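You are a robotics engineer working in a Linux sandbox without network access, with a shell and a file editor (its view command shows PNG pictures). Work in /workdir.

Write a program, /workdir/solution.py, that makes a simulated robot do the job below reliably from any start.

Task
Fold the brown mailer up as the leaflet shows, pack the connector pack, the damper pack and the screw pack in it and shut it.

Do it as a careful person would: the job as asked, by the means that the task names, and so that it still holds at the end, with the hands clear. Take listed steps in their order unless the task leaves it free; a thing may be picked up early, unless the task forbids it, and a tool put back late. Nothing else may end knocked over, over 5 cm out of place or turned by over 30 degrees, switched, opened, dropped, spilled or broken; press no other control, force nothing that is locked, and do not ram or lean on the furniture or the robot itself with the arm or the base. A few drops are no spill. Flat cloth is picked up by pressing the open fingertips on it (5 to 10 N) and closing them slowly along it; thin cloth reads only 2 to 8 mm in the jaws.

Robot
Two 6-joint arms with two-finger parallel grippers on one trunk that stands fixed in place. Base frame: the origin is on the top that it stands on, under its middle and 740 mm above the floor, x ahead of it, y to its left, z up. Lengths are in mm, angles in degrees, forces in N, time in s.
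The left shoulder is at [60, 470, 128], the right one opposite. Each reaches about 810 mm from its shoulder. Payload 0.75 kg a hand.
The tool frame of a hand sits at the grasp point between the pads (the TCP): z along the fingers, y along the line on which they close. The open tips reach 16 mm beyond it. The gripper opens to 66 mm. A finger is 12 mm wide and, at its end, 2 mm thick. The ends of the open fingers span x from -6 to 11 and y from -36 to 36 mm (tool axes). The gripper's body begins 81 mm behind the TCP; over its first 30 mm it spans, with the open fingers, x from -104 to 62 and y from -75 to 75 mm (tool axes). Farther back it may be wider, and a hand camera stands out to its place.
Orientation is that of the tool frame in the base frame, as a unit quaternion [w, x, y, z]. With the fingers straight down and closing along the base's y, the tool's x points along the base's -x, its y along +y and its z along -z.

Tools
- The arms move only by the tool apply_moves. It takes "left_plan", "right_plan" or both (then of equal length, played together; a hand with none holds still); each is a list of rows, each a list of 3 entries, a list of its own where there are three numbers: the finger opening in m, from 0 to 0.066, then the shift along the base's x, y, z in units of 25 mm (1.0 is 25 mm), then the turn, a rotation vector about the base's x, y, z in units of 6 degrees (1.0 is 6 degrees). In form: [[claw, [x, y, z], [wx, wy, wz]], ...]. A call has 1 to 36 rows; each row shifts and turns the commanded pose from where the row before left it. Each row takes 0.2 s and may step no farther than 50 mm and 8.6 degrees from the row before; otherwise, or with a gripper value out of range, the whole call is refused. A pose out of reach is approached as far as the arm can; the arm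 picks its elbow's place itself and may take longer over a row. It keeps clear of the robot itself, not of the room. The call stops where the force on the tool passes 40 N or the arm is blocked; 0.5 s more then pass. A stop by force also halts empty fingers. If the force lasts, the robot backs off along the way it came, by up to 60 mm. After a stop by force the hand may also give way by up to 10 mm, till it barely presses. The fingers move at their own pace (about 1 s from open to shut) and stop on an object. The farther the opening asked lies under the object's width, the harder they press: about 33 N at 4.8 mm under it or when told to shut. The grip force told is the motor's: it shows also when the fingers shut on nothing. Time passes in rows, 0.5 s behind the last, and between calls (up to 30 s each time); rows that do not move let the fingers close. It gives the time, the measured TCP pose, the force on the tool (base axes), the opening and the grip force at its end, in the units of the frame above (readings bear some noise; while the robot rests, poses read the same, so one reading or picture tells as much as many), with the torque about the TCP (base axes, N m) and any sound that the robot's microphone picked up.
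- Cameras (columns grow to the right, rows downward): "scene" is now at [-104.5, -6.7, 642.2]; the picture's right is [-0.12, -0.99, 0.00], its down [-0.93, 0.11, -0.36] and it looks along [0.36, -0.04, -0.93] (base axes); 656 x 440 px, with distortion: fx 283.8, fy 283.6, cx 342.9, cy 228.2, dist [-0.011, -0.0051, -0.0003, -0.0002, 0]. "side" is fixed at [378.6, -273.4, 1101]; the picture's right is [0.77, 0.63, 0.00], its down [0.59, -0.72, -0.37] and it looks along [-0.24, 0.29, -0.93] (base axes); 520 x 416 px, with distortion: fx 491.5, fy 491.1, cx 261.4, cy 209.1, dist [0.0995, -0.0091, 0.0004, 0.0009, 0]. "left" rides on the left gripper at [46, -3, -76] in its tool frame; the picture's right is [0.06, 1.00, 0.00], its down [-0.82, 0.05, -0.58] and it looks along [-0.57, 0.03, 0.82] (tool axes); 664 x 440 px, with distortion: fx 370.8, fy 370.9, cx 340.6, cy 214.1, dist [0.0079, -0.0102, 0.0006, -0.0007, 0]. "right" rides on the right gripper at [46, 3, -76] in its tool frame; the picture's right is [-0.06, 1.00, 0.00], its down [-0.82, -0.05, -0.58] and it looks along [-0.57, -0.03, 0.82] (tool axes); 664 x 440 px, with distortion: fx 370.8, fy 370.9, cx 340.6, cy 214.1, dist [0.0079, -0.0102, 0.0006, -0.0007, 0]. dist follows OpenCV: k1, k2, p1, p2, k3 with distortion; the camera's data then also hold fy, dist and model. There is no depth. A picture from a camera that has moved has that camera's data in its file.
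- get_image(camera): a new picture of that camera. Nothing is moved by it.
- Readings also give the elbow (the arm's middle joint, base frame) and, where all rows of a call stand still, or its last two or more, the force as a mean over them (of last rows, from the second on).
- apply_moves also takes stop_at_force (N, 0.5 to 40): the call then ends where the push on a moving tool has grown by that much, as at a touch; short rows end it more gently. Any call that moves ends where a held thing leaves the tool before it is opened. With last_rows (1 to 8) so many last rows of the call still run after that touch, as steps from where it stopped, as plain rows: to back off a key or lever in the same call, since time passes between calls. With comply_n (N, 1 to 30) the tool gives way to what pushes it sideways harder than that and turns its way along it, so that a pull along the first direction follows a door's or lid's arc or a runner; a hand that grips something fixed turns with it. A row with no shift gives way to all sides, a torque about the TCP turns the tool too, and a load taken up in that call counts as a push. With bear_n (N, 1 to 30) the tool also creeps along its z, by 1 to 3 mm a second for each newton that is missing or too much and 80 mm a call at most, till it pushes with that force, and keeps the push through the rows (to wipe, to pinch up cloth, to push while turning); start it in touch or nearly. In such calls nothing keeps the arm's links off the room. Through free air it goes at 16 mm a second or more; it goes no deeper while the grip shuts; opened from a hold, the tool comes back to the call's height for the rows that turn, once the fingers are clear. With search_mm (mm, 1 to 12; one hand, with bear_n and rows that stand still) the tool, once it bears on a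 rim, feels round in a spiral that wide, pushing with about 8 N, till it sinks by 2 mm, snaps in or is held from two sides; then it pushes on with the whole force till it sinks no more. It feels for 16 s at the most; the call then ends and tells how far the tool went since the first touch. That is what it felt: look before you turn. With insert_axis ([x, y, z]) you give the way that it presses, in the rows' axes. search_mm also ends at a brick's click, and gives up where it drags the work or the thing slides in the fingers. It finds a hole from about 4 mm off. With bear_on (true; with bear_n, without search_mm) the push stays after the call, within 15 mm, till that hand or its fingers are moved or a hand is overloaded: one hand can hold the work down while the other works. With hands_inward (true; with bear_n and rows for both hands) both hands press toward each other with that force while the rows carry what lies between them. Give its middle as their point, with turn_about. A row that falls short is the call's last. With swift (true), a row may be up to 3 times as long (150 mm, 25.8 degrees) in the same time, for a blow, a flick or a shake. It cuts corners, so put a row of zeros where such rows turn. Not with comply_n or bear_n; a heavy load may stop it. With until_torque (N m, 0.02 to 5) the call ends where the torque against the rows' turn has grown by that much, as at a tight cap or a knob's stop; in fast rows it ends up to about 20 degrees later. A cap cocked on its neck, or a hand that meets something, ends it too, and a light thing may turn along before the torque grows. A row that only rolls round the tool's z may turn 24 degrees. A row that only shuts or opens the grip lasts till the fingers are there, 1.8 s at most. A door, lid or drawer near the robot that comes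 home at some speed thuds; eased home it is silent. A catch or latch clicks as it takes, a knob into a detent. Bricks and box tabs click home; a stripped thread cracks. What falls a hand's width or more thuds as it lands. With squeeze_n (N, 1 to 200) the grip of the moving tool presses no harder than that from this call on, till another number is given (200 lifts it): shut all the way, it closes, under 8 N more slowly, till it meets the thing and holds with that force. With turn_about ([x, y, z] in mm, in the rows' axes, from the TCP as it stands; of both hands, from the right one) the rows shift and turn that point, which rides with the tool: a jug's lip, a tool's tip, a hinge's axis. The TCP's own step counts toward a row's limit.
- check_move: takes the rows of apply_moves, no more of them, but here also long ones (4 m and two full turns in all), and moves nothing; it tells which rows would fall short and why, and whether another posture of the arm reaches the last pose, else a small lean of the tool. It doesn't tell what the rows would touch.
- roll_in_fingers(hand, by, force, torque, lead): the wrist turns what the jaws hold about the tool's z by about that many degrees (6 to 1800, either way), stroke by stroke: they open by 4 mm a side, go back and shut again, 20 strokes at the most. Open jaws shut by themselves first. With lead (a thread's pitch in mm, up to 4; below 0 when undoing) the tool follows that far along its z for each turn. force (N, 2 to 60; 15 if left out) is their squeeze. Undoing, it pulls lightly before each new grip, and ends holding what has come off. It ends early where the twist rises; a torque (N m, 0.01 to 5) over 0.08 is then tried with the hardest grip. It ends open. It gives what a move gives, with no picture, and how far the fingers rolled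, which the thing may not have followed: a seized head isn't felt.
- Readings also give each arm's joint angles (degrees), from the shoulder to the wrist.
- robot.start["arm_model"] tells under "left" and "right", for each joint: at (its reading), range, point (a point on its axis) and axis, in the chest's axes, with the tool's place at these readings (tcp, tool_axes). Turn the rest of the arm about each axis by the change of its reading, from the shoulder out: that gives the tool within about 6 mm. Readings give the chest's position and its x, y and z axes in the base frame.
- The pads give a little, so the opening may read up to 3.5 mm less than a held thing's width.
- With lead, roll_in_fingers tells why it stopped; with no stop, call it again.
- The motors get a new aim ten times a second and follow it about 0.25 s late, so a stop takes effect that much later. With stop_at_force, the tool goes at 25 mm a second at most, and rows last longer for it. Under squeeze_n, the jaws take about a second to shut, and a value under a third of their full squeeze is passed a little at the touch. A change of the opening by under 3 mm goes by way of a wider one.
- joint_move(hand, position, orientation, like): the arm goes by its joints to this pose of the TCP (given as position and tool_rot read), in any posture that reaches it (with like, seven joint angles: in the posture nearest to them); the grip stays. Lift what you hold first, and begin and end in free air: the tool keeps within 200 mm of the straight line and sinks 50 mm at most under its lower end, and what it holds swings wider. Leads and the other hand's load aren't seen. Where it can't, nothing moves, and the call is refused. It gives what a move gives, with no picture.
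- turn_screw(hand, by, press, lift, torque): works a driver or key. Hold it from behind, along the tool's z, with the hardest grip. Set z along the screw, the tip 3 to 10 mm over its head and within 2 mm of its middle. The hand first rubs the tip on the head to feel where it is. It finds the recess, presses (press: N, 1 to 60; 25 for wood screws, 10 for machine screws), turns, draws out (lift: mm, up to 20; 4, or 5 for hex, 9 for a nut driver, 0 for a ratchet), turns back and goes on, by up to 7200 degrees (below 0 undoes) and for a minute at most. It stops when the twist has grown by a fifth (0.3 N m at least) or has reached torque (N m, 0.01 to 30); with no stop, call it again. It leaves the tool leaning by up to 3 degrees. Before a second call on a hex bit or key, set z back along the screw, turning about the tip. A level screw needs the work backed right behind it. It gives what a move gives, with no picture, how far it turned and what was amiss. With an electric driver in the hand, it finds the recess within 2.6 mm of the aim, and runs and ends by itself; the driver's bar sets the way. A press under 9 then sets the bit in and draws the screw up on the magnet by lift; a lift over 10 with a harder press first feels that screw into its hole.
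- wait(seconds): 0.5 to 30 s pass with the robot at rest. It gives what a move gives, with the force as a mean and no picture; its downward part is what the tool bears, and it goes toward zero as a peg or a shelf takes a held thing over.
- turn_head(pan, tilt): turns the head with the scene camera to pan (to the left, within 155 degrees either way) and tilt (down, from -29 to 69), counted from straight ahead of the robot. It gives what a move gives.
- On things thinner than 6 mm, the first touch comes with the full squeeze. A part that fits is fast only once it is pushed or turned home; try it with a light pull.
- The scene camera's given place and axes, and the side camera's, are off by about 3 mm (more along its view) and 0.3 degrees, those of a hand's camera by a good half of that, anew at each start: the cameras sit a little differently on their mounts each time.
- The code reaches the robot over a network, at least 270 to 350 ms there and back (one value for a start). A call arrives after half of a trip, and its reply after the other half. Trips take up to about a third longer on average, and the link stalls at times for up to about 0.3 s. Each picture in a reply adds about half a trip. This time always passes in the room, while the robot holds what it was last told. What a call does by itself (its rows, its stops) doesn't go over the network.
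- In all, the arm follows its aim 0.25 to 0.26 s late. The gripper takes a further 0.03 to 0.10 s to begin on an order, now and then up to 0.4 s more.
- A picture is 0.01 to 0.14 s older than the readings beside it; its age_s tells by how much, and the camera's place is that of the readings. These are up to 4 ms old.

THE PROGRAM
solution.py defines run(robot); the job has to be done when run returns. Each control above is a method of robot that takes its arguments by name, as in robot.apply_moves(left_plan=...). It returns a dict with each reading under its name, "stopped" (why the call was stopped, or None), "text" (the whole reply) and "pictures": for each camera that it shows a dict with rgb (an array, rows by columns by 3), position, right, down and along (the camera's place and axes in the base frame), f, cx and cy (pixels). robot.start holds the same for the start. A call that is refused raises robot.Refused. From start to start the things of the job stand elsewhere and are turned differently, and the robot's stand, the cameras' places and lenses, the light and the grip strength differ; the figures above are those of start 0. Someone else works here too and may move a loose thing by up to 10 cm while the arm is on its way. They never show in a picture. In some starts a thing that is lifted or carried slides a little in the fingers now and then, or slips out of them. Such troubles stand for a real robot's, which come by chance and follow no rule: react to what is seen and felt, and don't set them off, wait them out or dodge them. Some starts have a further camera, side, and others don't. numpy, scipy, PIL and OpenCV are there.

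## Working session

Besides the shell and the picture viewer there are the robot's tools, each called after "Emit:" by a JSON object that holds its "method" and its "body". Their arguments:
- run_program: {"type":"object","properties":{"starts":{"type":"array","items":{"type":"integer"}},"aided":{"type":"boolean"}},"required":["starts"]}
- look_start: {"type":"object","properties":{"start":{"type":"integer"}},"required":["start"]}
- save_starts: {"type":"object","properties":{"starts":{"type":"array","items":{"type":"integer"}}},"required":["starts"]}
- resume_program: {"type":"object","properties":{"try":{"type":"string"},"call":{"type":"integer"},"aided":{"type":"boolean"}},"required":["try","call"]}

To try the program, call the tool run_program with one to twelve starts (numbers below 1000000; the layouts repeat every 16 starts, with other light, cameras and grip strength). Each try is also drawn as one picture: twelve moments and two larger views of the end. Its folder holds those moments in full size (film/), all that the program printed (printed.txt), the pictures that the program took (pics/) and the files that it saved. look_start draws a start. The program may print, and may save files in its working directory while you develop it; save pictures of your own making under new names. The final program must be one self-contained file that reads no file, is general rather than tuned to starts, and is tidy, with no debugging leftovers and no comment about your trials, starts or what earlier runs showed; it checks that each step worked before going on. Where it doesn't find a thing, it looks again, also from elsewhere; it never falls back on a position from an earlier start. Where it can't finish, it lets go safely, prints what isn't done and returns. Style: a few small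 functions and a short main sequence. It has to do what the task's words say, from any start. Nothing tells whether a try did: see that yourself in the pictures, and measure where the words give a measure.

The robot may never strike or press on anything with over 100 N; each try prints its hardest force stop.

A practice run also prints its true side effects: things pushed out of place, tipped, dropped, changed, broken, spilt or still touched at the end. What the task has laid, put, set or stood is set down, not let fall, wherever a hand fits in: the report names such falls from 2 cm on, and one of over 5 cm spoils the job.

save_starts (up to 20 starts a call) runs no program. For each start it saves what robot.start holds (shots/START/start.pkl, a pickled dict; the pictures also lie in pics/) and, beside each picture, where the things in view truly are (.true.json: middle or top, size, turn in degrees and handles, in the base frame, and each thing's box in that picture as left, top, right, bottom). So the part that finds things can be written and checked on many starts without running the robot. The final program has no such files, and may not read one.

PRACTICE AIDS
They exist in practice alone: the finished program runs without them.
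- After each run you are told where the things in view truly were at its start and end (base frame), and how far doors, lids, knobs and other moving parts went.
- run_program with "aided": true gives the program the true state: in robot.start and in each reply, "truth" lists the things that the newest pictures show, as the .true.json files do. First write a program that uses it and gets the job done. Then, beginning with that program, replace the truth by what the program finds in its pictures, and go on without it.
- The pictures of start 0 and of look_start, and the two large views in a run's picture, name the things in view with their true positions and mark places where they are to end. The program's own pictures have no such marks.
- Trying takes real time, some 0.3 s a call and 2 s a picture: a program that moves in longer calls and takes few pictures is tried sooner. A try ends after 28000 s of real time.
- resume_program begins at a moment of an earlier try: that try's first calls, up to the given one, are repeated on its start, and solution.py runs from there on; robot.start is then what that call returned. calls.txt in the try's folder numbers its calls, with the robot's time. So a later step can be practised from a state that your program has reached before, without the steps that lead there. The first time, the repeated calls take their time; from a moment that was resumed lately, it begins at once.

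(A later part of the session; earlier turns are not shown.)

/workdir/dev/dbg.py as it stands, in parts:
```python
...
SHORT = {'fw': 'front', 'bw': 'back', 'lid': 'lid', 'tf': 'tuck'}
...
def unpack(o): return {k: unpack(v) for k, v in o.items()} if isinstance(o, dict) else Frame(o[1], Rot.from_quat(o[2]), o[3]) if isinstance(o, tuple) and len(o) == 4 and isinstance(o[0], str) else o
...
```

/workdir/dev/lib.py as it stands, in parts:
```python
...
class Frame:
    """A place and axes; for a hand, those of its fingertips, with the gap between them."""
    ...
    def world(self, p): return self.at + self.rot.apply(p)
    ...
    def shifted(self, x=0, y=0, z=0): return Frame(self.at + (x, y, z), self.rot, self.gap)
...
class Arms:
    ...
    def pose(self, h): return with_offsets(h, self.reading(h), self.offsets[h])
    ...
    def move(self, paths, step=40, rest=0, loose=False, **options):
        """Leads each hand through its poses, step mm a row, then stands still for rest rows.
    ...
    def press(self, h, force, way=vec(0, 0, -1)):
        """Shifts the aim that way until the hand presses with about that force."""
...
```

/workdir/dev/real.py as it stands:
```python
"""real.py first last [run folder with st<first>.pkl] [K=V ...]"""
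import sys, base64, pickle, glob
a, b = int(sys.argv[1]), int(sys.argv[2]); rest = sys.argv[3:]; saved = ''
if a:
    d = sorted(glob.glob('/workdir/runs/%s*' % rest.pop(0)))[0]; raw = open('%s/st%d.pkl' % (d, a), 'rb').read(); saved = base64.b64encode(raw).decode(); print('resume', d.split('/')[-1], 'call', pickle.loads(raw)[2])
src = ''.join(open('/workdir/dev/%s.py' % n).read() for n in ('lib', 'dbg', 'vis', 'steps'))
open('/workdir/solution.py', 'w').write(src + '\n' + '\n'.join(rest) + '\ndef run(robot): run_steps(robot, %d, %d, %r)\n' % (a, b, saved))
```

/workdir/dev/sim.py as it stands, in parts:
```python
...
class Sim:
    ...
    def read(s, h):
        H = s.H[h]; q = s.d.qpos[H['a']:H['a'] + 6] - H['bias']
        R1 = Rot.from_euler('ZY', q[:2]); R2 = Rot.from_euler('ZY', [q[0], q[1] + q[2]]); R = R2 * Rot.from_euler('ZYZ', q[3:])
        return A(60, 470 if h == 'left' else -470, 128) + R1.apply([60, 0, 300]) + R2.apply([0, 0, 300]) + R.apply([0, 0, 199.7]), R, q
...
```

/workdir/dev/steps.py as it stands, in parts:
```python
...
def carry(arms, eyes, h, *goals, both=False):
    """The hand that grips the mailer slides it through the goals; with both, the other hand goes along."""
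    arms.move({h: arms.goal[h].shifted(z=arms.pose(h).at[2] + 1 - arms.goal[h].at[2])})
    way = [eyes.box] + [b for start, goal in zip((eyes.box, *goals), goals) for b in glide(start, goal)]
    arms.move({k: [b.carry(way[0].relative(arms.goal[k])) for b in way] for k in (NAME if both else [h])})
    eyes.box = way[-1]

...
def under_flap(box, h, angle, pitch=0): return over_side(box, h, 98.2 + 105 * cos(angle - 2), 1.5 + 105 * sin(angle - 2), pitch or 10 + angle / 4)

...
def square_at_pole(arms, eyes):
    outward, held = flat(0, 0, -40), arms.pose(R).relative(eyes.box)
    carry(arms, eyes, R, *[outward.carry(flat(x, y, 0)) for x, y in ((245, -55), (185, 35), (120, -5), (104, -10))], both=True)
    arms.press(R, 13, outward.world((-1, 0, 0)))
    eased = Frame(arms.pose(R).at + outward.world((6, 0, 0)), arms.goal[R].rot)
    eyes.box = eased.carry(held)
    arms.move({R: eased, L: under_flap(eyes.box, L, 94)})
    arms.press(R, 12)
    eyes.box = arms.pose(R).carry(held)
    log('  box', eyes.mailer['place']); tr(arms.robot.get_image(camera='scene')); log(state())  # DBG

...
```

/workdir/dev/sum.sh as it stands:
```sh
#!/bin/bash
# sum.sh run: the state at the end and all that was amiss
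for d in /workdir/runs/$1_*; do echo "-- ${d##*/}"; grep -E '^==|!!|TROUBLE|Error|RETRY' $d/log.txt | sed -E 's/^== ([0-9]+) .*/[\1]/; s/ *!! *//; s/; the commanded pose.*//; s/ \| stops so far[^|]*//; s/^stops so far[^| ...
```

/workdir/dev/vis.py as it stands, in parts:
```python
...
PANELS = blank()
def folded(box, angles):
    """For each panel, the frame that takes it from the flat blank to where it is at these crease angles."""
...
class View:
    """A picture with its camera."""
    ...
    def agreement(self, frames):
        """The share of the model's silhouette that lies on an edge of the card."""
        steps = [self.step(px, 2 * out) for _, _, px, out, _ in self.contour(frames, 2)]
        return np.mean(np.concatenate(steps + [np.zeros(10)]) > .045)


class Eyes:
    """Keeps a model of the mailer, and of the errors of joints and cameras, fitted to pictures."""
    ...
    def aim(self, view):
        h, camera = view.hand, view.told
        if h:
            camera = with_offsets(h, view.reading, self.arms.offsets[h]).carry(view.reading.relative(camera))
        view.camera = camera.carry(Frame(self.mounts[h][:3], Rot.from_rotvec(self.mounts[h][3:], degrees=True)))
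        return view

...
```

```bash
cd /workdir/dev && cat ../runs/043*/log.txt | cut -c1-190; python3 real.py 18 19 038_start10
```

```text
== 6 square_at_pole call 95 Lbe=89 Lfe=90 Liw=6 Low=89 Lwt=7 bw=47 fw=88 lid=-15 box=279,-60,2/-24/0
192 r(65 -59 27) e(0 1 -1) r0 F(-1 -1 0) g2 | 
197 l(8 93 103) e(4 4 -3) r1 F(5 0 0) g0 r(64 -58 27) e(8 4 -1) r1 F(7 -1 6) g2 | lid=-13 box=78,-76,2/-41/0
198 r(63 -58 27) e(9 4 -2) r2 F(11 -5 10) g2 | fw=90
199 r(63 -58 27) e(11 4 -2) r2 F(12 -5 12) g2 | 
200 r(65 -57 27) e(-4 0 0) r1 F(-1 -1 7) g2 l(14 94 107) e(1 0 0) r0 F(-3 1 0) g0 | Lwt=5 fw=87 box=79,-76,2/-42/0
201 r(65 -57 27) e(-4 0 2) r1 F(2 -6 16) g2 | Liw=4
  box [ 81.4 -78.5 -40.7]

== 7 roll_sideleft call 102 Lbe=90 Lfe=90 Liw=4 Low=90 Lwt=5 bw=47 fw=87 lid=-13 box=79,-76,2/-42/0
207 l(13 84 14) e(1 -2 2) r1 F(1 -2 3) g32 | Liw=82 Lwt=75 bw=91 box=79,-75,2/-42/0 tabL(66.9 9.3)
208 l(11 93 15) e(-1 -4 0) r0 F(0 -2 -2) g22 | Liw=98 Lwt=73 tabL(82.2 4.6)
210 l(12 93 19) e(-1 -3 1) r0 F(0 -2 -2) g14 | Liw=106 Lwt=69 box=80,-75,2/-41/0 tabL(86.7 4.4)
212 l(11 96 19) e(0 -1 1) r1 F(0 -1 1) g8 | Liw=112 box=80,-75,2/-42/0 tabL(92.0 4.2)
213 l(10 95 19) e(0 -1 11) r1 F(-7 3 19) g8 | box=81,-75,2/-42/0 tabL(91.9 4.2)
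215 l(10 95 8) e(0 -1 0) r0 F(1 -2 1) g12 | Liw=110 tabL(90.0 4.3)
217 l(10 95 8) e(-1 -1 0) r0 F(0 -2 1) g26 | Liw=105 Lwt=66 tabL(82.8 5.2)
218 l(5 92 76) e(0 1 -5) r0 F(4 -3 1) g0 | Lbe=87 Lfe=85 Liw=66 Low=53 Lwt=40
220 l(6 91 65) e(0 1 3) r0 F(-1 1 7) g0 | Liw=75 Low=51 Lwt=45 box=81,-74,2/-42/0
221 l(5 91 65) e(0 0 8) r1 F(-4 3 16) g0 | box=81,-75,2/-42/0
222 l(5 90 65) e(0 -1 10) r1 F(-5 3 19) g0 | Lfe=94
223 l(5 92 85) e(0 1 -6) r1 F(0 0 -2) g0 | Lfe=84 Liw=64 Lwt=40
226 l(15 107 17) e(7 12 2) r1 F(1 3 3) g61 | Lbe=90 Lfe=90 Liw=74 Low=6 Lwt=91 bw=88 box=83,-75,2/-43/0
228 l(12 98 15) e(2 3 0) r0 F(-1 1 3) g22 | Liw=94 Low=11 Lwt=80 box=82,-75,2/-42/0
230 l(9 98 15) e(-1 3 -3) r1 F(-2 2 -2) g14 | 
231 l(8 96 16) e(-2 0 -2) r0 F(0 0 0) g2 | Lwt=74
233 l(8 90 16) e(-2 -5 8) r1 F(-4 2 12) g2 | Lbe=95 Lfe=96 Liw=90 Low=17 Lwt=70
234 l(8 90 10) e(-2 -5 2) r0 F(1 -1 2) g12 | Lbe=90 Lfe=91 Liw=94 Low=5
236 l(7 87 9) e(-3 -8 1) r1 F(0 -3 3) g25 | Lbe=86 Lfe=88 Liw=102 Low=0 Lwt=62
238 l(5 89 77) e(-1 -1 -4) r1 F(4 -4 0) g0 | Lbe=74 Lfe=84 Liw=63 Low=12 Lwt=49 box=82,-74,2/-42/0
240 l(6 88 63) e(0 -2 1) r0 F(0 -1 1) g0 | 
241 l(6 88 58) e(0 -2 1) r0 F(-1 -1 1) g0 | 
242 l(6 88 54) e(0 -1 2) r0 F(1 -1 2) g0 | 
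243 l(6 89 48) e(0 -1 1) r0 F(1 -1 1) g0 | 
244 l(6 89 44) e(0 -1 2) r0 F(1 -1 1) g0 | 
245 l(6 89 38) e(0 0 1) r0 F(0 -1 1) g0 | 
246 l(5 89 33) e(0 0 1) r0 F(0 -1 1) g0 | 
247 l(6 89 28) e(0 0 1) r0 F(1 0 1) g0 | Lfe=80
248 l(6 89 22) e(0 0 0) r0 F(0 -1 1) g0 | Lfe=76
TROUBLE the hand found nothing to press on
== end call 131 Lbe=74 Lfe=76 Liw=63 Low=12 Lwt=49 bw=89 fw=87 lid=-14 box=82,-74,2/-42/0
resume 038_start10 call 249
```

Emit:
{"method": "resume_program", "body": {"try": "038_start10", "call": 249, "aided": true}}

```text
start 10: the program ran to its end; ended at 554 s after 40 calls; force stops 0; side effects: none; picture: runs/044_start10/film.png
truly, at the start (base frame, mm): brown mailer middle [165.0, -93.0, 2.0], turned 55.0 degrees; connector pack middle [158.0, 262.0, 28.0], turned 86.0 degrees; brown mailer inside top [162.0, -91.0, 3.0], turned 55.0 degrees; damper pack middle [236.0, 257.0, 23.0], turned 91.0 degrees; screw pack middle [79.0, 267.0, 22.0], turned 81.0 degrees; parts board middle [155.0, 262.0, 6.0], turned 87.0 degrees; brown mailer left front ear middle [169.0, -244.0, 2.0], turned to -0.0 degrees (shut 90.0, open 0.0); brown mailer front wall middle [239.0, -145.0, 2.0], turned to 0.0 degrees (shut 90.0, open 0.0); brown mailer right inner wall middle [279.0, 70.0, 2.0], turned to 0.0 degrees (shut 90.0, open 0.0)
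truly, at the end (base frame, mm): parts board middle [155.0, 262.0, 6.0], turned 87.0 degrees; brown mailer left wall top middle [111.0, -110.0, 64.0], turned to 92.3 degrees (shut 90.0, open 0.0); brown mailer right front ear middle [148.0, 80.0, 33.0], turned to 89.5 degrees (shut 90.0, open 0.0); brown mailer right wall top middle [114.0, 80.0, 65.0], turned to 90.6 degrees (shut 90.0, open 0.0); brown mailer left outer wall middle [111.0, -113.0, 33.0], turned to 89.6 degrees (shut 90.0, open 0.0); brown mailer left inner wall middle [111.0, -106.0, 33.0], turned to 87.0 degrees (shut 90.0, open 0.0); brown mailer right outer wall middle [114.0, 84.0, 33.0], turned to 89.5 degrees (shut 90.0, open 0.0); brown mailer right inner wall middle [114.0, 77.0, 33.0], turned to 88.7 degrees (shut 90.0, open 0.0); brown mailer right lid wing middle [111.0, 73.0, 39.0], turned to 89.0 degrees (shut 90.0, open 0.0); brown mailer front wall middle [173.0, -16.0, 33.0], turned to 87.4 degrees (shut 90.0, open 0.0); brown mailer tuck flap middle [168.0, -16.0, 32.0], turned to 86.1 degrees (shut 90.0, open 0.0); brown mailer lid middle [110.0, -15.0, 62.0], turned to 93.3 degrees (shut 90.0, open 0.0); brown mailer back wall middle [53.0, -14.0, 33.0], turned to 89.0 degrees (shut 90.0, open 0.0)
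truly, parts that move: brown mailer left front ear turns from 90 (shut) to 0 (open) degrees: -0 at the start, -1.1 to 169.2 on the way, 89.5 at the end; brown mailer front wall turns from 90 (shut) to 0 (open) degrees: 0 at the start, 0 to 97.7 on the way, 87.4 at the end; brown mailer right inner wall turns from 90 (shut) to 0 (open) degrees: 0 at the start, 0 to 107.2 on the way, 88.7 at the end; brown mailer right front ear turns from 90 (shut) to 0 (open) degrees: -0 at the start, -0.8 to 165.6 on the way, 89.5 at the end; brown mailer left outer wall turns from 90 (shut) to 0 (open) degrees: -0 at the start, -0 to 90.4 on the way, 89.6 at the end; brown mailer right wall top turns from 90 (shut) to 0 (open) degrees: 0 at the start, 0 to 99.5 on the way, 90.6 at the end; brown mailer left wall top turns from 90 (shut) to 0 (open) degrees: 0 at the start, 0 to 99.3 on the way, 92.3 at the end; brown mailer right back ear turns from 90 (shut) to 0 (open) degrees: 0 at the start, -0.3 to 143 on the way, 89.5 at the end
```

```bash
cd /workdir/dev && cat ../runs/044*/log.txt | cut -c1-190; python3 - <<'EOF'
s=open('steps.py').read()
def sub(a,b,new):
    global s
    i=s.index(a); j=s.index(b,i); s=s[:i]+new+s[j:]
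sub('    arms.press(R, 13, outward','    arms.press(R, 12)','''    arms.press(R, 11, outward.world((-1, 0, 0)))
    eased = Frame(arms.pose(R).at + outward.world((7, 0, 1)), arms.goal[R].rot)
    arms.move({R: eased, L: under_flap(eased.carry(held), L, 94)})
    for _ in range(3):
        arms.move({R: arms.goal[R].shifted(*eased.at - arms.pose(R).at)})
''')
open('steps.py','w').write(s)
EOF
python3 real.py 6 8 038_start14 "SNAP=None"
```

```text
== 18 wings_in call 249 Lbe=90 Lfe=90 Liw=88 Low=90 Lwt=91 Rbe=90 Rfe=90 Riw=87 Row=90 Rwt=93 bw=88 fw=88 lid=-13 tf=56 box=123,-17,2/1/0
  see 0 [126.2 -15.    0.7] err [ 3.2  2.  -0.3] lid -15(-13) tf 47(56) q 0.89 0.89 0.68
   !! joints {1: array([-85.9, -27.5, 135. ,  13.1,  30.2,  -5.3])}
489 l(-82 125 167) e(-1 1 -2) r0 F(0 2 -1) g50 r(-79 -120 168) e(-1 -1 -1) r0 F(0 -2 -1) g50 | lid=-16 box=122,-18,2/0/0 tabL(90.6 1.7) tabR(90.6 1.4)
493 l(-73 119 118) e(1 0 -2) r0 F(0 0 1) g6 r(-75 -115 119) e(0 0 -1) r0 F(-1 0 2) g6 | lid=-13 box=127,-17,2/1/0
498 l(-44 87 128) e(0 1 0) r0 F(-1 4 -1) g2 r(-50 -87 127) e(1 -2 -1) r0 F(0 -4 -2) g2 | Llw=93 Rlw=90 box=129,-13,3/3/1
499 l(-44 87 128) e(0 1 0) r0 F(-1 4 -1) g2 r(-50 -87 127) e(1 -1 -1) r0 F(-1 -4 -1) g2 | 
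502 l(-1 88 90) e(3 2 -2) r1 F(4 0 1) g2 r(-7 -87 92) e(3 -2 1) r1 F(3 0 1) g2 | box=114,-14,2/2/0
  # in lid=40
== 19 shut_lid call 258 Lbe=90 Lfe=90 Liw=88 Llw=93 Low=90 Lwt=91 Rbe=90 Rfe=90 Riw=87 Rlw=91 Row=90 Rwt=93 bw=88 fw=88 lid=40 tf=55 box=114,-14,2/2/0
505 l(-3 85 89) e(0 0 -2) r0 F(2 -3 -2) g18 | Llw=87 box=113,-13,2/2/0
512 l(177 277 168) e(-1 1 -2) r0 F(0 0 -1) g66 | Rlw=93 box=117,-13,2/-1/0
515 l(-9 14 211) e(-1 1 1) r0 F(0 4 -2) g58 | 
518 l(9 14 141) e(-2 0 -2) r0 F(-1 -2 3) g58 | tf=70
  # start 
520 r(-8 -87 93) e(0 0 1) r0 F(1 0 0) g18 | Rlw=87 tabL(90.7 1.7) tabR(90.6 1.5)
528 r(187 -245 170) e(0 -1 0) r0 F(1 1 0) g66 |  tabR(90.7 1.5)
529 l(17 14 132) e(5 0 4) r1 F(2 0 4) g48 | lid=44 tf=89 box=115,-13,2/-1/0
  # tuck 
531 l(22 14 118) e(10 0 5) r1 F(3 0 5) g34 | lid=49 tf=114 box=111,-13,2/-1/0
  # tuck lid=47
533 l(24 15 107) e(5 0 5) r1 F(2 2 3) g39 | lid=53 tf=118
  # tuck tf=122 box=111,-14,2/-1/0
535 l(26 15 100) e(4 -1 7) r1 F(1 2 3) g34 | lid=58
  # tuck tf=124
537 l(30 15 88) e(5 -1 5) r1 F(0 3 3) g40 | lid=65 tf=119
  # tuck tf=125
540 l(40 16 87) e(-1 0 2) r0 F(1 -2 3) g49 | lid=70 tf=99
  # tuck box=112,-14,2/-1/0
542 l(44 16 77) e(-5 0 5) r0 F(-1 -1 4) g55 | Llw=89 Rlw=89 lid=78 tf=97
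  # tuck 
544 l(47 16 60) e(-5 -1 3) r1 F(-1 0 4) g60 | lid=90 tf=89 box=113,-15,2/-1/0 tabL(90.6 1.7) tabR(90.6 1.5)
  # tuck 
545 l(47 16 58) e(-5 -1 4) r1 F(-2 0 5) g60 | lid=92 tf=87 tabL(90.7 1.7) tabR(90.5 1.5)
546 l(47 16 56) e(-5 -1 4) r1 F(-1 0 6) g60 |  tabL(90.6 1.7) tabR(90.4 1.5)
547 l(47 16 56) e(-5 -1 6) r1 F(-1 1 10) g61 | 
552 l(181 276 169) e(-1 -2 -1) r0 F(2 -2 1) g65 |  tabR(90.6 1.5)
  see 1 [116.  -12.4  -1.2] err [ 3.   2.6 -0.2] lid 87(93) q 0.92 0.88 0.52
  # end 
== end call 289 Lbe=90 Lfe=90 Liw=89 Llw=89 Low=90 Lwt=91 Rbe=90 Rfe=90 Riw=87 Rlw=89 Row=90 Rwt=92 bw=89 fw=87 lid=93 tf=86 box=113,-15,2/-1/0
resume 038_start14 call 95
```

Emit:
{"method": "resume_program", "body": {"try": "038_start14", "call": 95, "aided": true}}

```text
start 14: the program ran to its end; ended at 245 s after 36 calls; force stops 0; side effects: none; picture: runs/045_start14/film.png
truly, at the start (base frame, mm): brown mailer middle [169.0, -53.0, 2.0], turned 109.0 degrees; connector pack middle [124.0, 289.0, 28.0], turned 119.0 degrees; brown mailer inside top [165.0, -54.0, 3.0], turned 109.0 degrees; damper pack middle [192.0, 328.0, 23.0], turned 124.0 degrees; screw pack middle [55.0, 249.0, 22.0], turned 114.0 degrees; brown mailer front wall middle [254.0, -23.0, 2.0], turned to 0.0 degrees (shut 90.0, open 0.0); brown mailer right front ear middle [212.0, 91.0, 2.0], turned to -0.0 degrees (shut 90.0, open 0.0); brown mailer left front ear middle [293.0, -138.0, 2.0], turned to -0.0 degrees (shut 90.0, open 0.0); brown mailer right outer wall middle [125.0, 69.0, 2.0], turned to -0.0 degrees (shut 90.0, open 0.0); brown mailer right wall top middle [114.0, 102.0, 2.0], turned to 0.0 degrees (shut 90.0, open 0.0); brown mailer left outer wall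 middle [212.0, -176.0, 2.0], turned to -0.0 degrees (shut 90.0, open 0.0); brown mailer right inner wall middle [102.0, 135.0, 2.0], turned to 0.0 degrees (shut 90.0, open 0.0); brown mailer back wall middle [83.0, -83.0, 2.0], turned to -0.0 degrees (shut 90.0, open 0.0); brown mailer left wall top middle [223.0, -209.0, 2.0], turned to 0.0 degrees (shut 90.0, open 0.0); brown mailer right back ear middle [44.0, 31.0, 2.0], turned to 0.0 degrees (shut 90.0, open 0.0); brown mailer left inner wall middle [235.0, -241.0, 2.0], turned to 0.0 degrees (shut 90.0, open 0.0)
truly, at the end (base frame, mm): brown mailer middle [234.0, -18.0, 2.0], turned 100.0 degrees; connector pack middle [124.0, 289.0, 28.0], turned 119.0 degrees; brown mailer inside top [230.0, -18.0, 3.0], turned 100.0 degrees; damper pack middle [192.0, 328.0, 23.0], turned 124.0 degrees; screw pack middle [55.0, 249.0, 22.0], turned 114.0 degrees; brown mailer left lid wing middle [173.0, -140.0, 120.0], turned to 0.7 degrees (shut 90.0, open 0.0); brown mailer left inner wall middle [268.0, -214.0, 3.0], turned to -0.0 degrees (shut 90.0, open 0.0); brown mailer left wall top middle [262.0, -180.0, 2.0], turned to 0.0 degrees (shut 90.0, open 0.0); brown mailer left front ear middle [315.0, -127.0, 32.0], turned to -0.8 degrees (shut 90.0, open 0.0); brown mailer left back ear middle [194.0, -148.0, 32.0], turned to -0.9 degrees (shut 90.0, open 0.0); brown mailer left outer wall middle [257.0, -146.0, 2.0], turned to 0.7 degrees (shut 90.0, open 0.0); brown mailer right wall top middle [218.0, 76.0, 64.0], turned to 91.1 degrees (shut 90.0, open 0.0); brown mailer right front ear middle [252.0, 82.0, 33.0], turned to 89.5 degrees (shut 90.0, open 0.0); parts board middle [121.0, 287.0, 6.0], turned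 120.0 degrees; brown mailer right outer wall middle [218.0, 79.0, 33.0], turned to 89.5 degrees (shut 90.0, open 0.0); brown mailer right lid wing middle [135.0, 77.0, 120.0], turned to -0.6 degrees (shut 90.0, open 0.0)
truly, parts that move: brown mailer front wall turns from 90 (shut) to 0 (open) degrees: 0 at the start, 0 to 89.8 on the way, 87.5 at the end; brown mailer right front ear turns from 90 (shut) to 0 (open) degrees: -0 at the start, -0 to 90.1 on the way, 89.5 at the end; brown mailer left front ear turns from 90 (shut) to 0 (open) degrees: -0 at the start, -0.8 to -0 on the way, -0.8 at the end; brown mailer right outer wall turns from 90 (shut) to 0 (open) degrees: -0 at the start, -0 to 90.4 on the way, 89.5 at the end; brown mailer right wall top turns from 90 (shut) to 0 (open) degrees: 0 at the start, 0 to 96.8 on the way, 91.1 at the end; brown mailer left outer wall turns from 90 (shut) to 0 (open) degrees: -0 at the start, -0 to 0.9 on the way, 0.7 at the end; brown mailer right inner wall turns from 90 (shut) to 0 (open) degrees: 0 at the start, 0 to 110.5 on the way, 88.2 at the end; brown mailer back wall turns from 90 (shut) to 0 (open) degrees: -0 at the start, -0 to 87.2 on the way, 85.9 at the end
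```

```bash
cd /workdir/dev && cat ../runs/045*/log.txt | cut -c1-190 | head -40
```

```text
== 6 square_at_pole call 95 Lbe=89 Lfe=90 Liw=6 Low=89 Lwt=7 bw=47 fw=88 lid=-15 box=279,-60,2/-24/0
192 r(65 -59 27) e(0 1 -1) r0 F(-1 -1 0) g2 | 
197 l(7 93 104) e(4 4 -3) r1 F(5 0 0) g0 r(63 -58 27) e(8 4 -1) r1 F(7 -1 5) g2 | lid=-13 box=78,-76,2/-41/0
198 r(63 -58 27) e(9 4 -1) r2 F(10 -4 8) g2 | fw=90
199 r(66 -57 27) e(-2 0 -1) r1 F(-2 1 1) g2 l(13 96 106) e(0 1 0) r0 F(-4 1 0) g0 | Liw=4 Lwt=5 fw=88 box=81,-78,2/-42/0
200 r(64 -57 27) e(-2 0 -2) r1 F(-3 1 0) g2 | box=82,-80,2/-41/0
201 r(66 -58 27) e(-1 -1 -2) r0 F(-1 1 0) g2 | 
202 r(65 -58 28) e(2 -1 -3) r1 F(2 -2 -2) g2 | box=82,-82,2/-40/0
203 r(64 -58 27) e(0 2 1) r0 F(5 -7 19) g2 | box=83,-79,2/-40/0
  box [ 86.9 -81.9 -40. ]

== 7 roll_sideleft call 104 Lbe=90 Lfe=90 Liw=4 Low=90 Lwt=4 bw=47 fw=89 lid=-13 box=83,-79,2/-40/0
209 l(15 84 17) e(0 -3 5) r1 F(1 -3 4) g32 | Liw=57 Lwt=97 bw=86 tabL(63.8 7.3)
   !! stopped in row 3 (left hand): the held thing left the tool; the commanded pose is now the measured one
210 l(15 90 18) e(-2 -7 3) r1 F(2 -2 0) g24 | Liw=83 Lwt=82 box=82,-77,2/-40/0 tabL(75.8 5.1)
212 l(14 91 17) e(-3 -7 2) r1 F(0 -5 1) g23 | fw=87 box=82,-78,2/-40/0 tabL(77.4 4.5)
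   !! stopped in row 3 (left hand): the held thing left the tool; the commanded pose is now the measured one
213 l(14 94 18) e(-3 -4 0) r0 F(1 0 0) g17 | Liw=106 Lwt=70 tabL(87.1 4.3)
214 l(14 94 18) e(-2 -4 0) r0 F(0 -3 0) g14 | 
216 l(15 95 18) e(-2 -3 0) r0 F(1 -2 1) g8 | Liw=110 tabL(91.8 4.1)
218 l(15 95 18) e(-1 -3 10) r1 F(-6 4 20) g8 |  tabL(91.8 4.0)
219 l(14 96 7) e(-2 -2 -1) r1 F(1 -2 2) g12 | Liw=104 Lwt=76 tabL(91.6 3.4)
221 l(14 98 4) e(-2 0 -4) r0 F(0 -1 1) g26 |  tabL(90.6 3.4)
222 l(10 94 75) e(-2 1 -6) r1 F(5 -4 0) g0 | 
   !! heard: click, click
224 l(10 92 65) e(-1 -1 3) r0 F(-2 1 13) g0 | Liw=97 Lwt=82 tabL(90.7 2.6)
225 l(10 93 65) e(-1 -1 6) r1 F(-2 2 14) g0 | Lwt=84 box=82,-79,2/-40/0 tabL(90.7 2.4)
226 l(10 93 65) e(-1 -1 8) r1 F(-3 3 17) g0 | Liw=94 Lwt=87 tabL(91.7 2.0)
227 l(10 93 65) e(-1 -1 10) r1 F(-5 4 17) g0 | Liw=91 Lwt=89 tabL(91.8 1.7)
228 l(10 93 65) e(-1 -1 12) r1 F(-7 5 20) g0 | Liw=88 Lwt=92 tabL(91.8 1.4)
229 l(12 92 86) e(1 -1 -5) r0 F(0 0 -1) g0 |  tabL(90.6 1.6)
232 l(-51 399 170) e(0 -1 0) r0 F(3 1 2) g66 | 
== 8 set_downleft call 121 Lbe=90 Lfe=90 Liw=88 Low=90 Lwt=91 bw=86 fw=87 lid=-14 box=82,-79,2/-40/0
233 r(65 -58 27) e(2 -1 -1) r0 F(0 1 -2) g2 | box=82,-81,2/-40/0
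235 r(64 -61 28) e(-1 0 0) r0 F(-3 -2 -1) g2 | box=234,-20,3/10/1
236 r(64 -61 28) e(0 1 4) r1 F(-1 -2 5) g2 | box=234,-18,3/10/1
237 r(65 -61 27) e(0 2 5) r1 F(-2 -2 9) g2 | box=234,-18,2/10/0
241 r(23 -250 169) e(0 0 -1) r0 F(3 1 0) g66 | 
  see 0 [239.6 -18.    9.8] err [ 5.6 -0.  -0.2] lid -16(-14) q 0.93 0.84 0.76
== end call 131 Lbe=90 Lfe=90 Liw=88 Low=90 Lwt=91 bw=86 fw=88 lid=-14 box=234,-18,2/10/0
```

```bash
cd /workdir/dev && ./sum.sh 037 120; cat e8.py; grep -l "  pack " ../runs/*/log.txt; cat ../runs/038_start10/log.txt | sed -n '/== 13/,/== 16/p' | grep -E "pack|held|box=" | cut -c1-150
```

```text
-- 037_start1
[0] [1] [2] [3] TROUBLE the card is not between the fingers == end call 44 fw=49 box=256,-188,2/-23/0 
-- 037_start10
[0] [1] [2] [3] TROUBLE the card is not between the fingers == end call 37 fw=29 box=292,-183,2/-27/0 
-- 037_start12
[0] [1] [2] [3] TROUBLE the card is not between the fingers == end call 45 fw=48 box=247,-188,2/-24/0 
-- 037_start14
[0] [1] [2] [3] [4] [5] [6] [7] stopped in row 2 (left hand): the held thing left the tool [8] [9] [10] joints {-1: array([ 13.7,  80. ,  27.5,  75.9, 108.2, -22. ])} right hand out of reach, approached as far as the arm can: row 8 (row 8: the arm is stretched; short by 4.0 mm and 1.0 d TROUBLE a pose was out of reach == end call 132 Lbe=74 Lfe=83 Liw=66 Low=49 Lwt=41 Rlw=-11 bw=63 fw=73 lid=-33 box=418,-7,11/25/11 
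-- 037_start15
[0] [1] [2] [3] [4] [5] [6] [7] heard: click, click [8] [9] [10] [11] heard: click, click [12] [13] [14] [15] [16] [17] joints {1: array([-87. , -28.9, 136.3,  12.9,  30.5,  -6.7])} [18] == end call 233 Lbe=90 Lfe=90 Liw=98 Llw=88 Low=90 Lwt=81 Rbe=90 Rfe=90 Riw=90 Rlw=88 Row=90 Rwt=89 bw=89 fw=88 lid=86 t 
-- 037_start2
[0] [1] [2] [3] [4] [5] [6] [7] heard: click, click [8] [9] [10] [11] heard: click, click [12] [13] [14] [15] [16] [17] joints {1: array([-90.8, -17.1, 136.4,  10.1,  13.7,  19.4])} [18] joints {1: array([-51.9,  53.3,  55.1, -58.7, 124.4, 122.5])} left hand out of reach, approached as far as the arm can: row 2 (row 2: joint 5 at its end (1 is at the shoulder); short TROUBLE a pose was out of reach == end call 220 Lbe=90 Lfe=90 Liw=87 Llw=87 Low=90 Lwt=93 Rbe=90 Rfe=90 Riw=92 Rlw=93 Row=90 Rwt=88 bw=88 fw=87 lid=-17  
def test(arms, eyes):
    def tour(label):
        log(label)
        for _ in range(1):
            arms.move({h: [aside(h).shifted(-60, 0, -40), aside(h)] for h in NAME}, rest=1)
            log('  ', *[arms.pose(h).at - arms.goal[h].at for h in NAME])
    tour('start')
    for k in range(2):
        spot = TABLE.hand((250, 420, 20), -20, 80, 0, side=R)
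        arms.move({R: spot})
        try: arms.move({R: spot.shifted(z=-90)}, step=8)
        except Stopped: log([arms.pose(L).at - aside(L).at])
        arms.move({R: spot.shifted(z=60)})
        tour('after stop')
    for h in NAME:
        s = arms.sent[h]; t = arms.now['clock']
        arms.now = arms.robot.joint_move(hand=NAME[h], position=s.world(-TIP).tolist(), orientation=np.roll(s.rot.as_quat(), 1).tolist(), like=arms.now[NAME[h] + '_joint angles'])
        log(arms.now['clock'] - t, arms.now['text'][-200:], arms.pose(h).at - arms.goal[h].at)
    tour('after joint move')
STEPS = [test]
../runs/035_start0/log.txt
../runs/035_start15/log.txt
../runs/037_start15/log.txt
../runs/037_start2/log.txt
../runs/038_start10/log.txt
../runs/038_start2/log.txt
== 13 packconnector call 172 Lbe=90 Lfe=90 Liw=88 Low=90 Lwt=91 Rbe=90 Rfe=90 Riw=87 Row=90 Rwt=93 bw=88 fw=88 lid=-14 box=188,9,2/36/0
  pack 1 connector scene true 158,262,28/86/0 fit 1.6 floor 1 err 6 4 -1
  pack 2 connector left true 158,262,28/86/0 fit 5.5 floor 12 err 0 0 -1
  pack 3 connector left true 158,262,28/86/0 fit 10.7 floor 12 err 1 0 4
  held [0.3 0.1 2.9] 8
369 l(13 -24 92) e(1 0 -3) r0 F(0 -5 0) g64 | box=188,10,2/36/0
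  pack 4 connector left true 213,-30,19/-147/0 fit 8.0 floor 12 err 3 5 1
== 14 packdamper call 190 Lbe=90 Lfe=90 Liw=88 Low=90 Lwt=91 Rbe=90 Rfe=90 Riw=87 Row=90 Rwt=93 bw=88 fw=88 lid=-14 box=188,10,2/36/0
  pack 5 damper scene true 236,257,23/91/0 fit 1.1 floor 1 err 8 5 -1
  pack 6 damper left true 236,257,23/91/0 fit 3.0 floor 12 err 2 0 -1
  pack 7 damper left true 236,257,23/91/0 fit 5.3 floor 12 err 3 0 -1
  held [ 2.2 -0.3 -0.4] 8
  pack 8 damper left true 180,16,14/-145/0 fit 6.5 floor 1 err 2 2 1
== 15 packscrew call 208 Lbe=90 Lfe=90 Liw=88 Low=90 Lwt=91 Rbe=90 Rfe=90 Riw=87 Row=90 Rwt=93 bw=88 fw=88 lid=-14 box=188,10,2/36/0
  pack 9 screw scene true 79,267,22/81/0 fit 1.9 floor 12 err 2 -1 -0
  pack 10 screw left true 79,267,22/81/0 fit 2.4 floor 12 err 2 -0 0
  pack 11 screw left true 79,267,22/81/0 fit 5.7 floor 12 err 3 -0 -0
  held [ 1.8  0.2 -5.2] 8
433 l(-1 52 14) e(-1 1 1) r0 F(1 1 2) g45 | box=187,13,2/37/0
436 l(12 24 93) e(0 1 -2) r0 F(0 -4 0) g66 | box=186,14,2/37/0
  pack 12 screw left true 153,56,13/-144/0 fit 3.7 floor 1 err 4 1 -0
== 16 bend_tuck call 226 Lbe=90 Lfe=90 Liw=88 Low=90 Lwt=91 Rbe=90 Rfe=90 Riw=87 Row=90 Rwt=93 bw=88 fw=88 lid=-14 box=186,14,2/37/0
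```

```bash
cd /workdir/dev && cat > sw.py <<'EOF'
"""offline: how well a sweep over one crease finds its true angle"""
import sys, glob, time, types
exec(''.join(open(n + '.py').read() for n in ('lib', 'dbg', 'vis')))
def load(p):
    d = pickle.load(open(p, 'rb')); eyes = Eyes(types.SimpleNamespace(offsets=d['offsets'])); eyes.mounts = d['mounts']
    eyes.mailer = dict(d['after']); return d, eyes, [eyes.aim(View(pic, h, unpack(r))) for pic, h, r in d['views']]
if __name__ == '__main__':
    back = {v: k for k, v in SHORT.items()}
    for p in sorted(sum((glob.glob('../runs/%s.pkl' % a) for a in sys.argv[1:]), [])):
        d, eyes, views = load(p)
        if len(views) > 3: continue
        out = []; t = time.time()
        for c in PANELS:
            if c == 'base' or c not in d['true'] or c[0] in ('top', 'wing'): continue
            if isinstance(c, tuple) and d['true'].get(('inner', c[1]), 0) > 80: continue
            A = np.arange(-20, 101, 5); S = np.array([[v.agreement(folded(eyes.box, {**eyes.mailer, c: a})) for v in views] for a in A]).sum(1)
            near = abs(A - d['true'][c]) <= 15; margin = S[near].max() - S[abs(A - d['true'][c]) > 25].max()
            if margin < .02 and near.any(): out.append('%s %d(%d) %.3f' % (back[c], A[S.argmax()], d['true'][c], margin))
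        print(p[8:], len(views), '; '.join(out), '%.1fs' % (time.time() - t))
EOF
python3 sw.py '038_start2/see*' '038_start10/see*' '044*/see*' 2>&1 | cut -c1-200
```

```text
038_start10/see01.pkl 3  5.3s
038_start10/see02.pkl 3  4.4s
038_start10/see03.pkl 3 Rfe -10(0) 0.000; Rbe 20(1) -0.010 6.0s
038_start10/see04.pkl 2 Lbe -5(0) 0.011 4.5s
038_start10/see05.pkl 3  6.9s
038_start10/see06.pkl 2 Rfe 55(-1) -0.002 4.6s
038_start10/see07.pkl 2 Rfe -5(-1) 0.002 4.3s
038_start10/see08.pkl 2 Lbe 100(73) -0.001; Rfe -5(-1) 0.011 4.3s
038_start10/see09.pkl 2 Lfe 95(84) 0.013; Lbe -5(80) -0.004; Low 30(40) 0.015; Rfe -5(-1) 0.006; Rbe 0(0) 0.003 3.5s
038_start10/see10.pkl 3 tf 65(0) -0.000; Rbe 0(0) 0.010 4.0s
038_start10/see11.pkl 2 tf 65(0) -0.005; Rbe -5(0) 0.005 2.9s
038_start10/see12.pkl 2 tf 95(0) -0.006; Rbe -5(0) 0.005 2.9s
Traceback (most recent call last):
  File "/workdir/dev/sw.py", line 17, in <module>
    near = abs(A - d['true'][c]) <= 15; margin = S[near].max() - S[abs(A - d['true'][c]) > 25].max()
                                                 ~~~~~~~~~~~^^
ValueError: zero-size array to reduction operation maximum which has no identity
```

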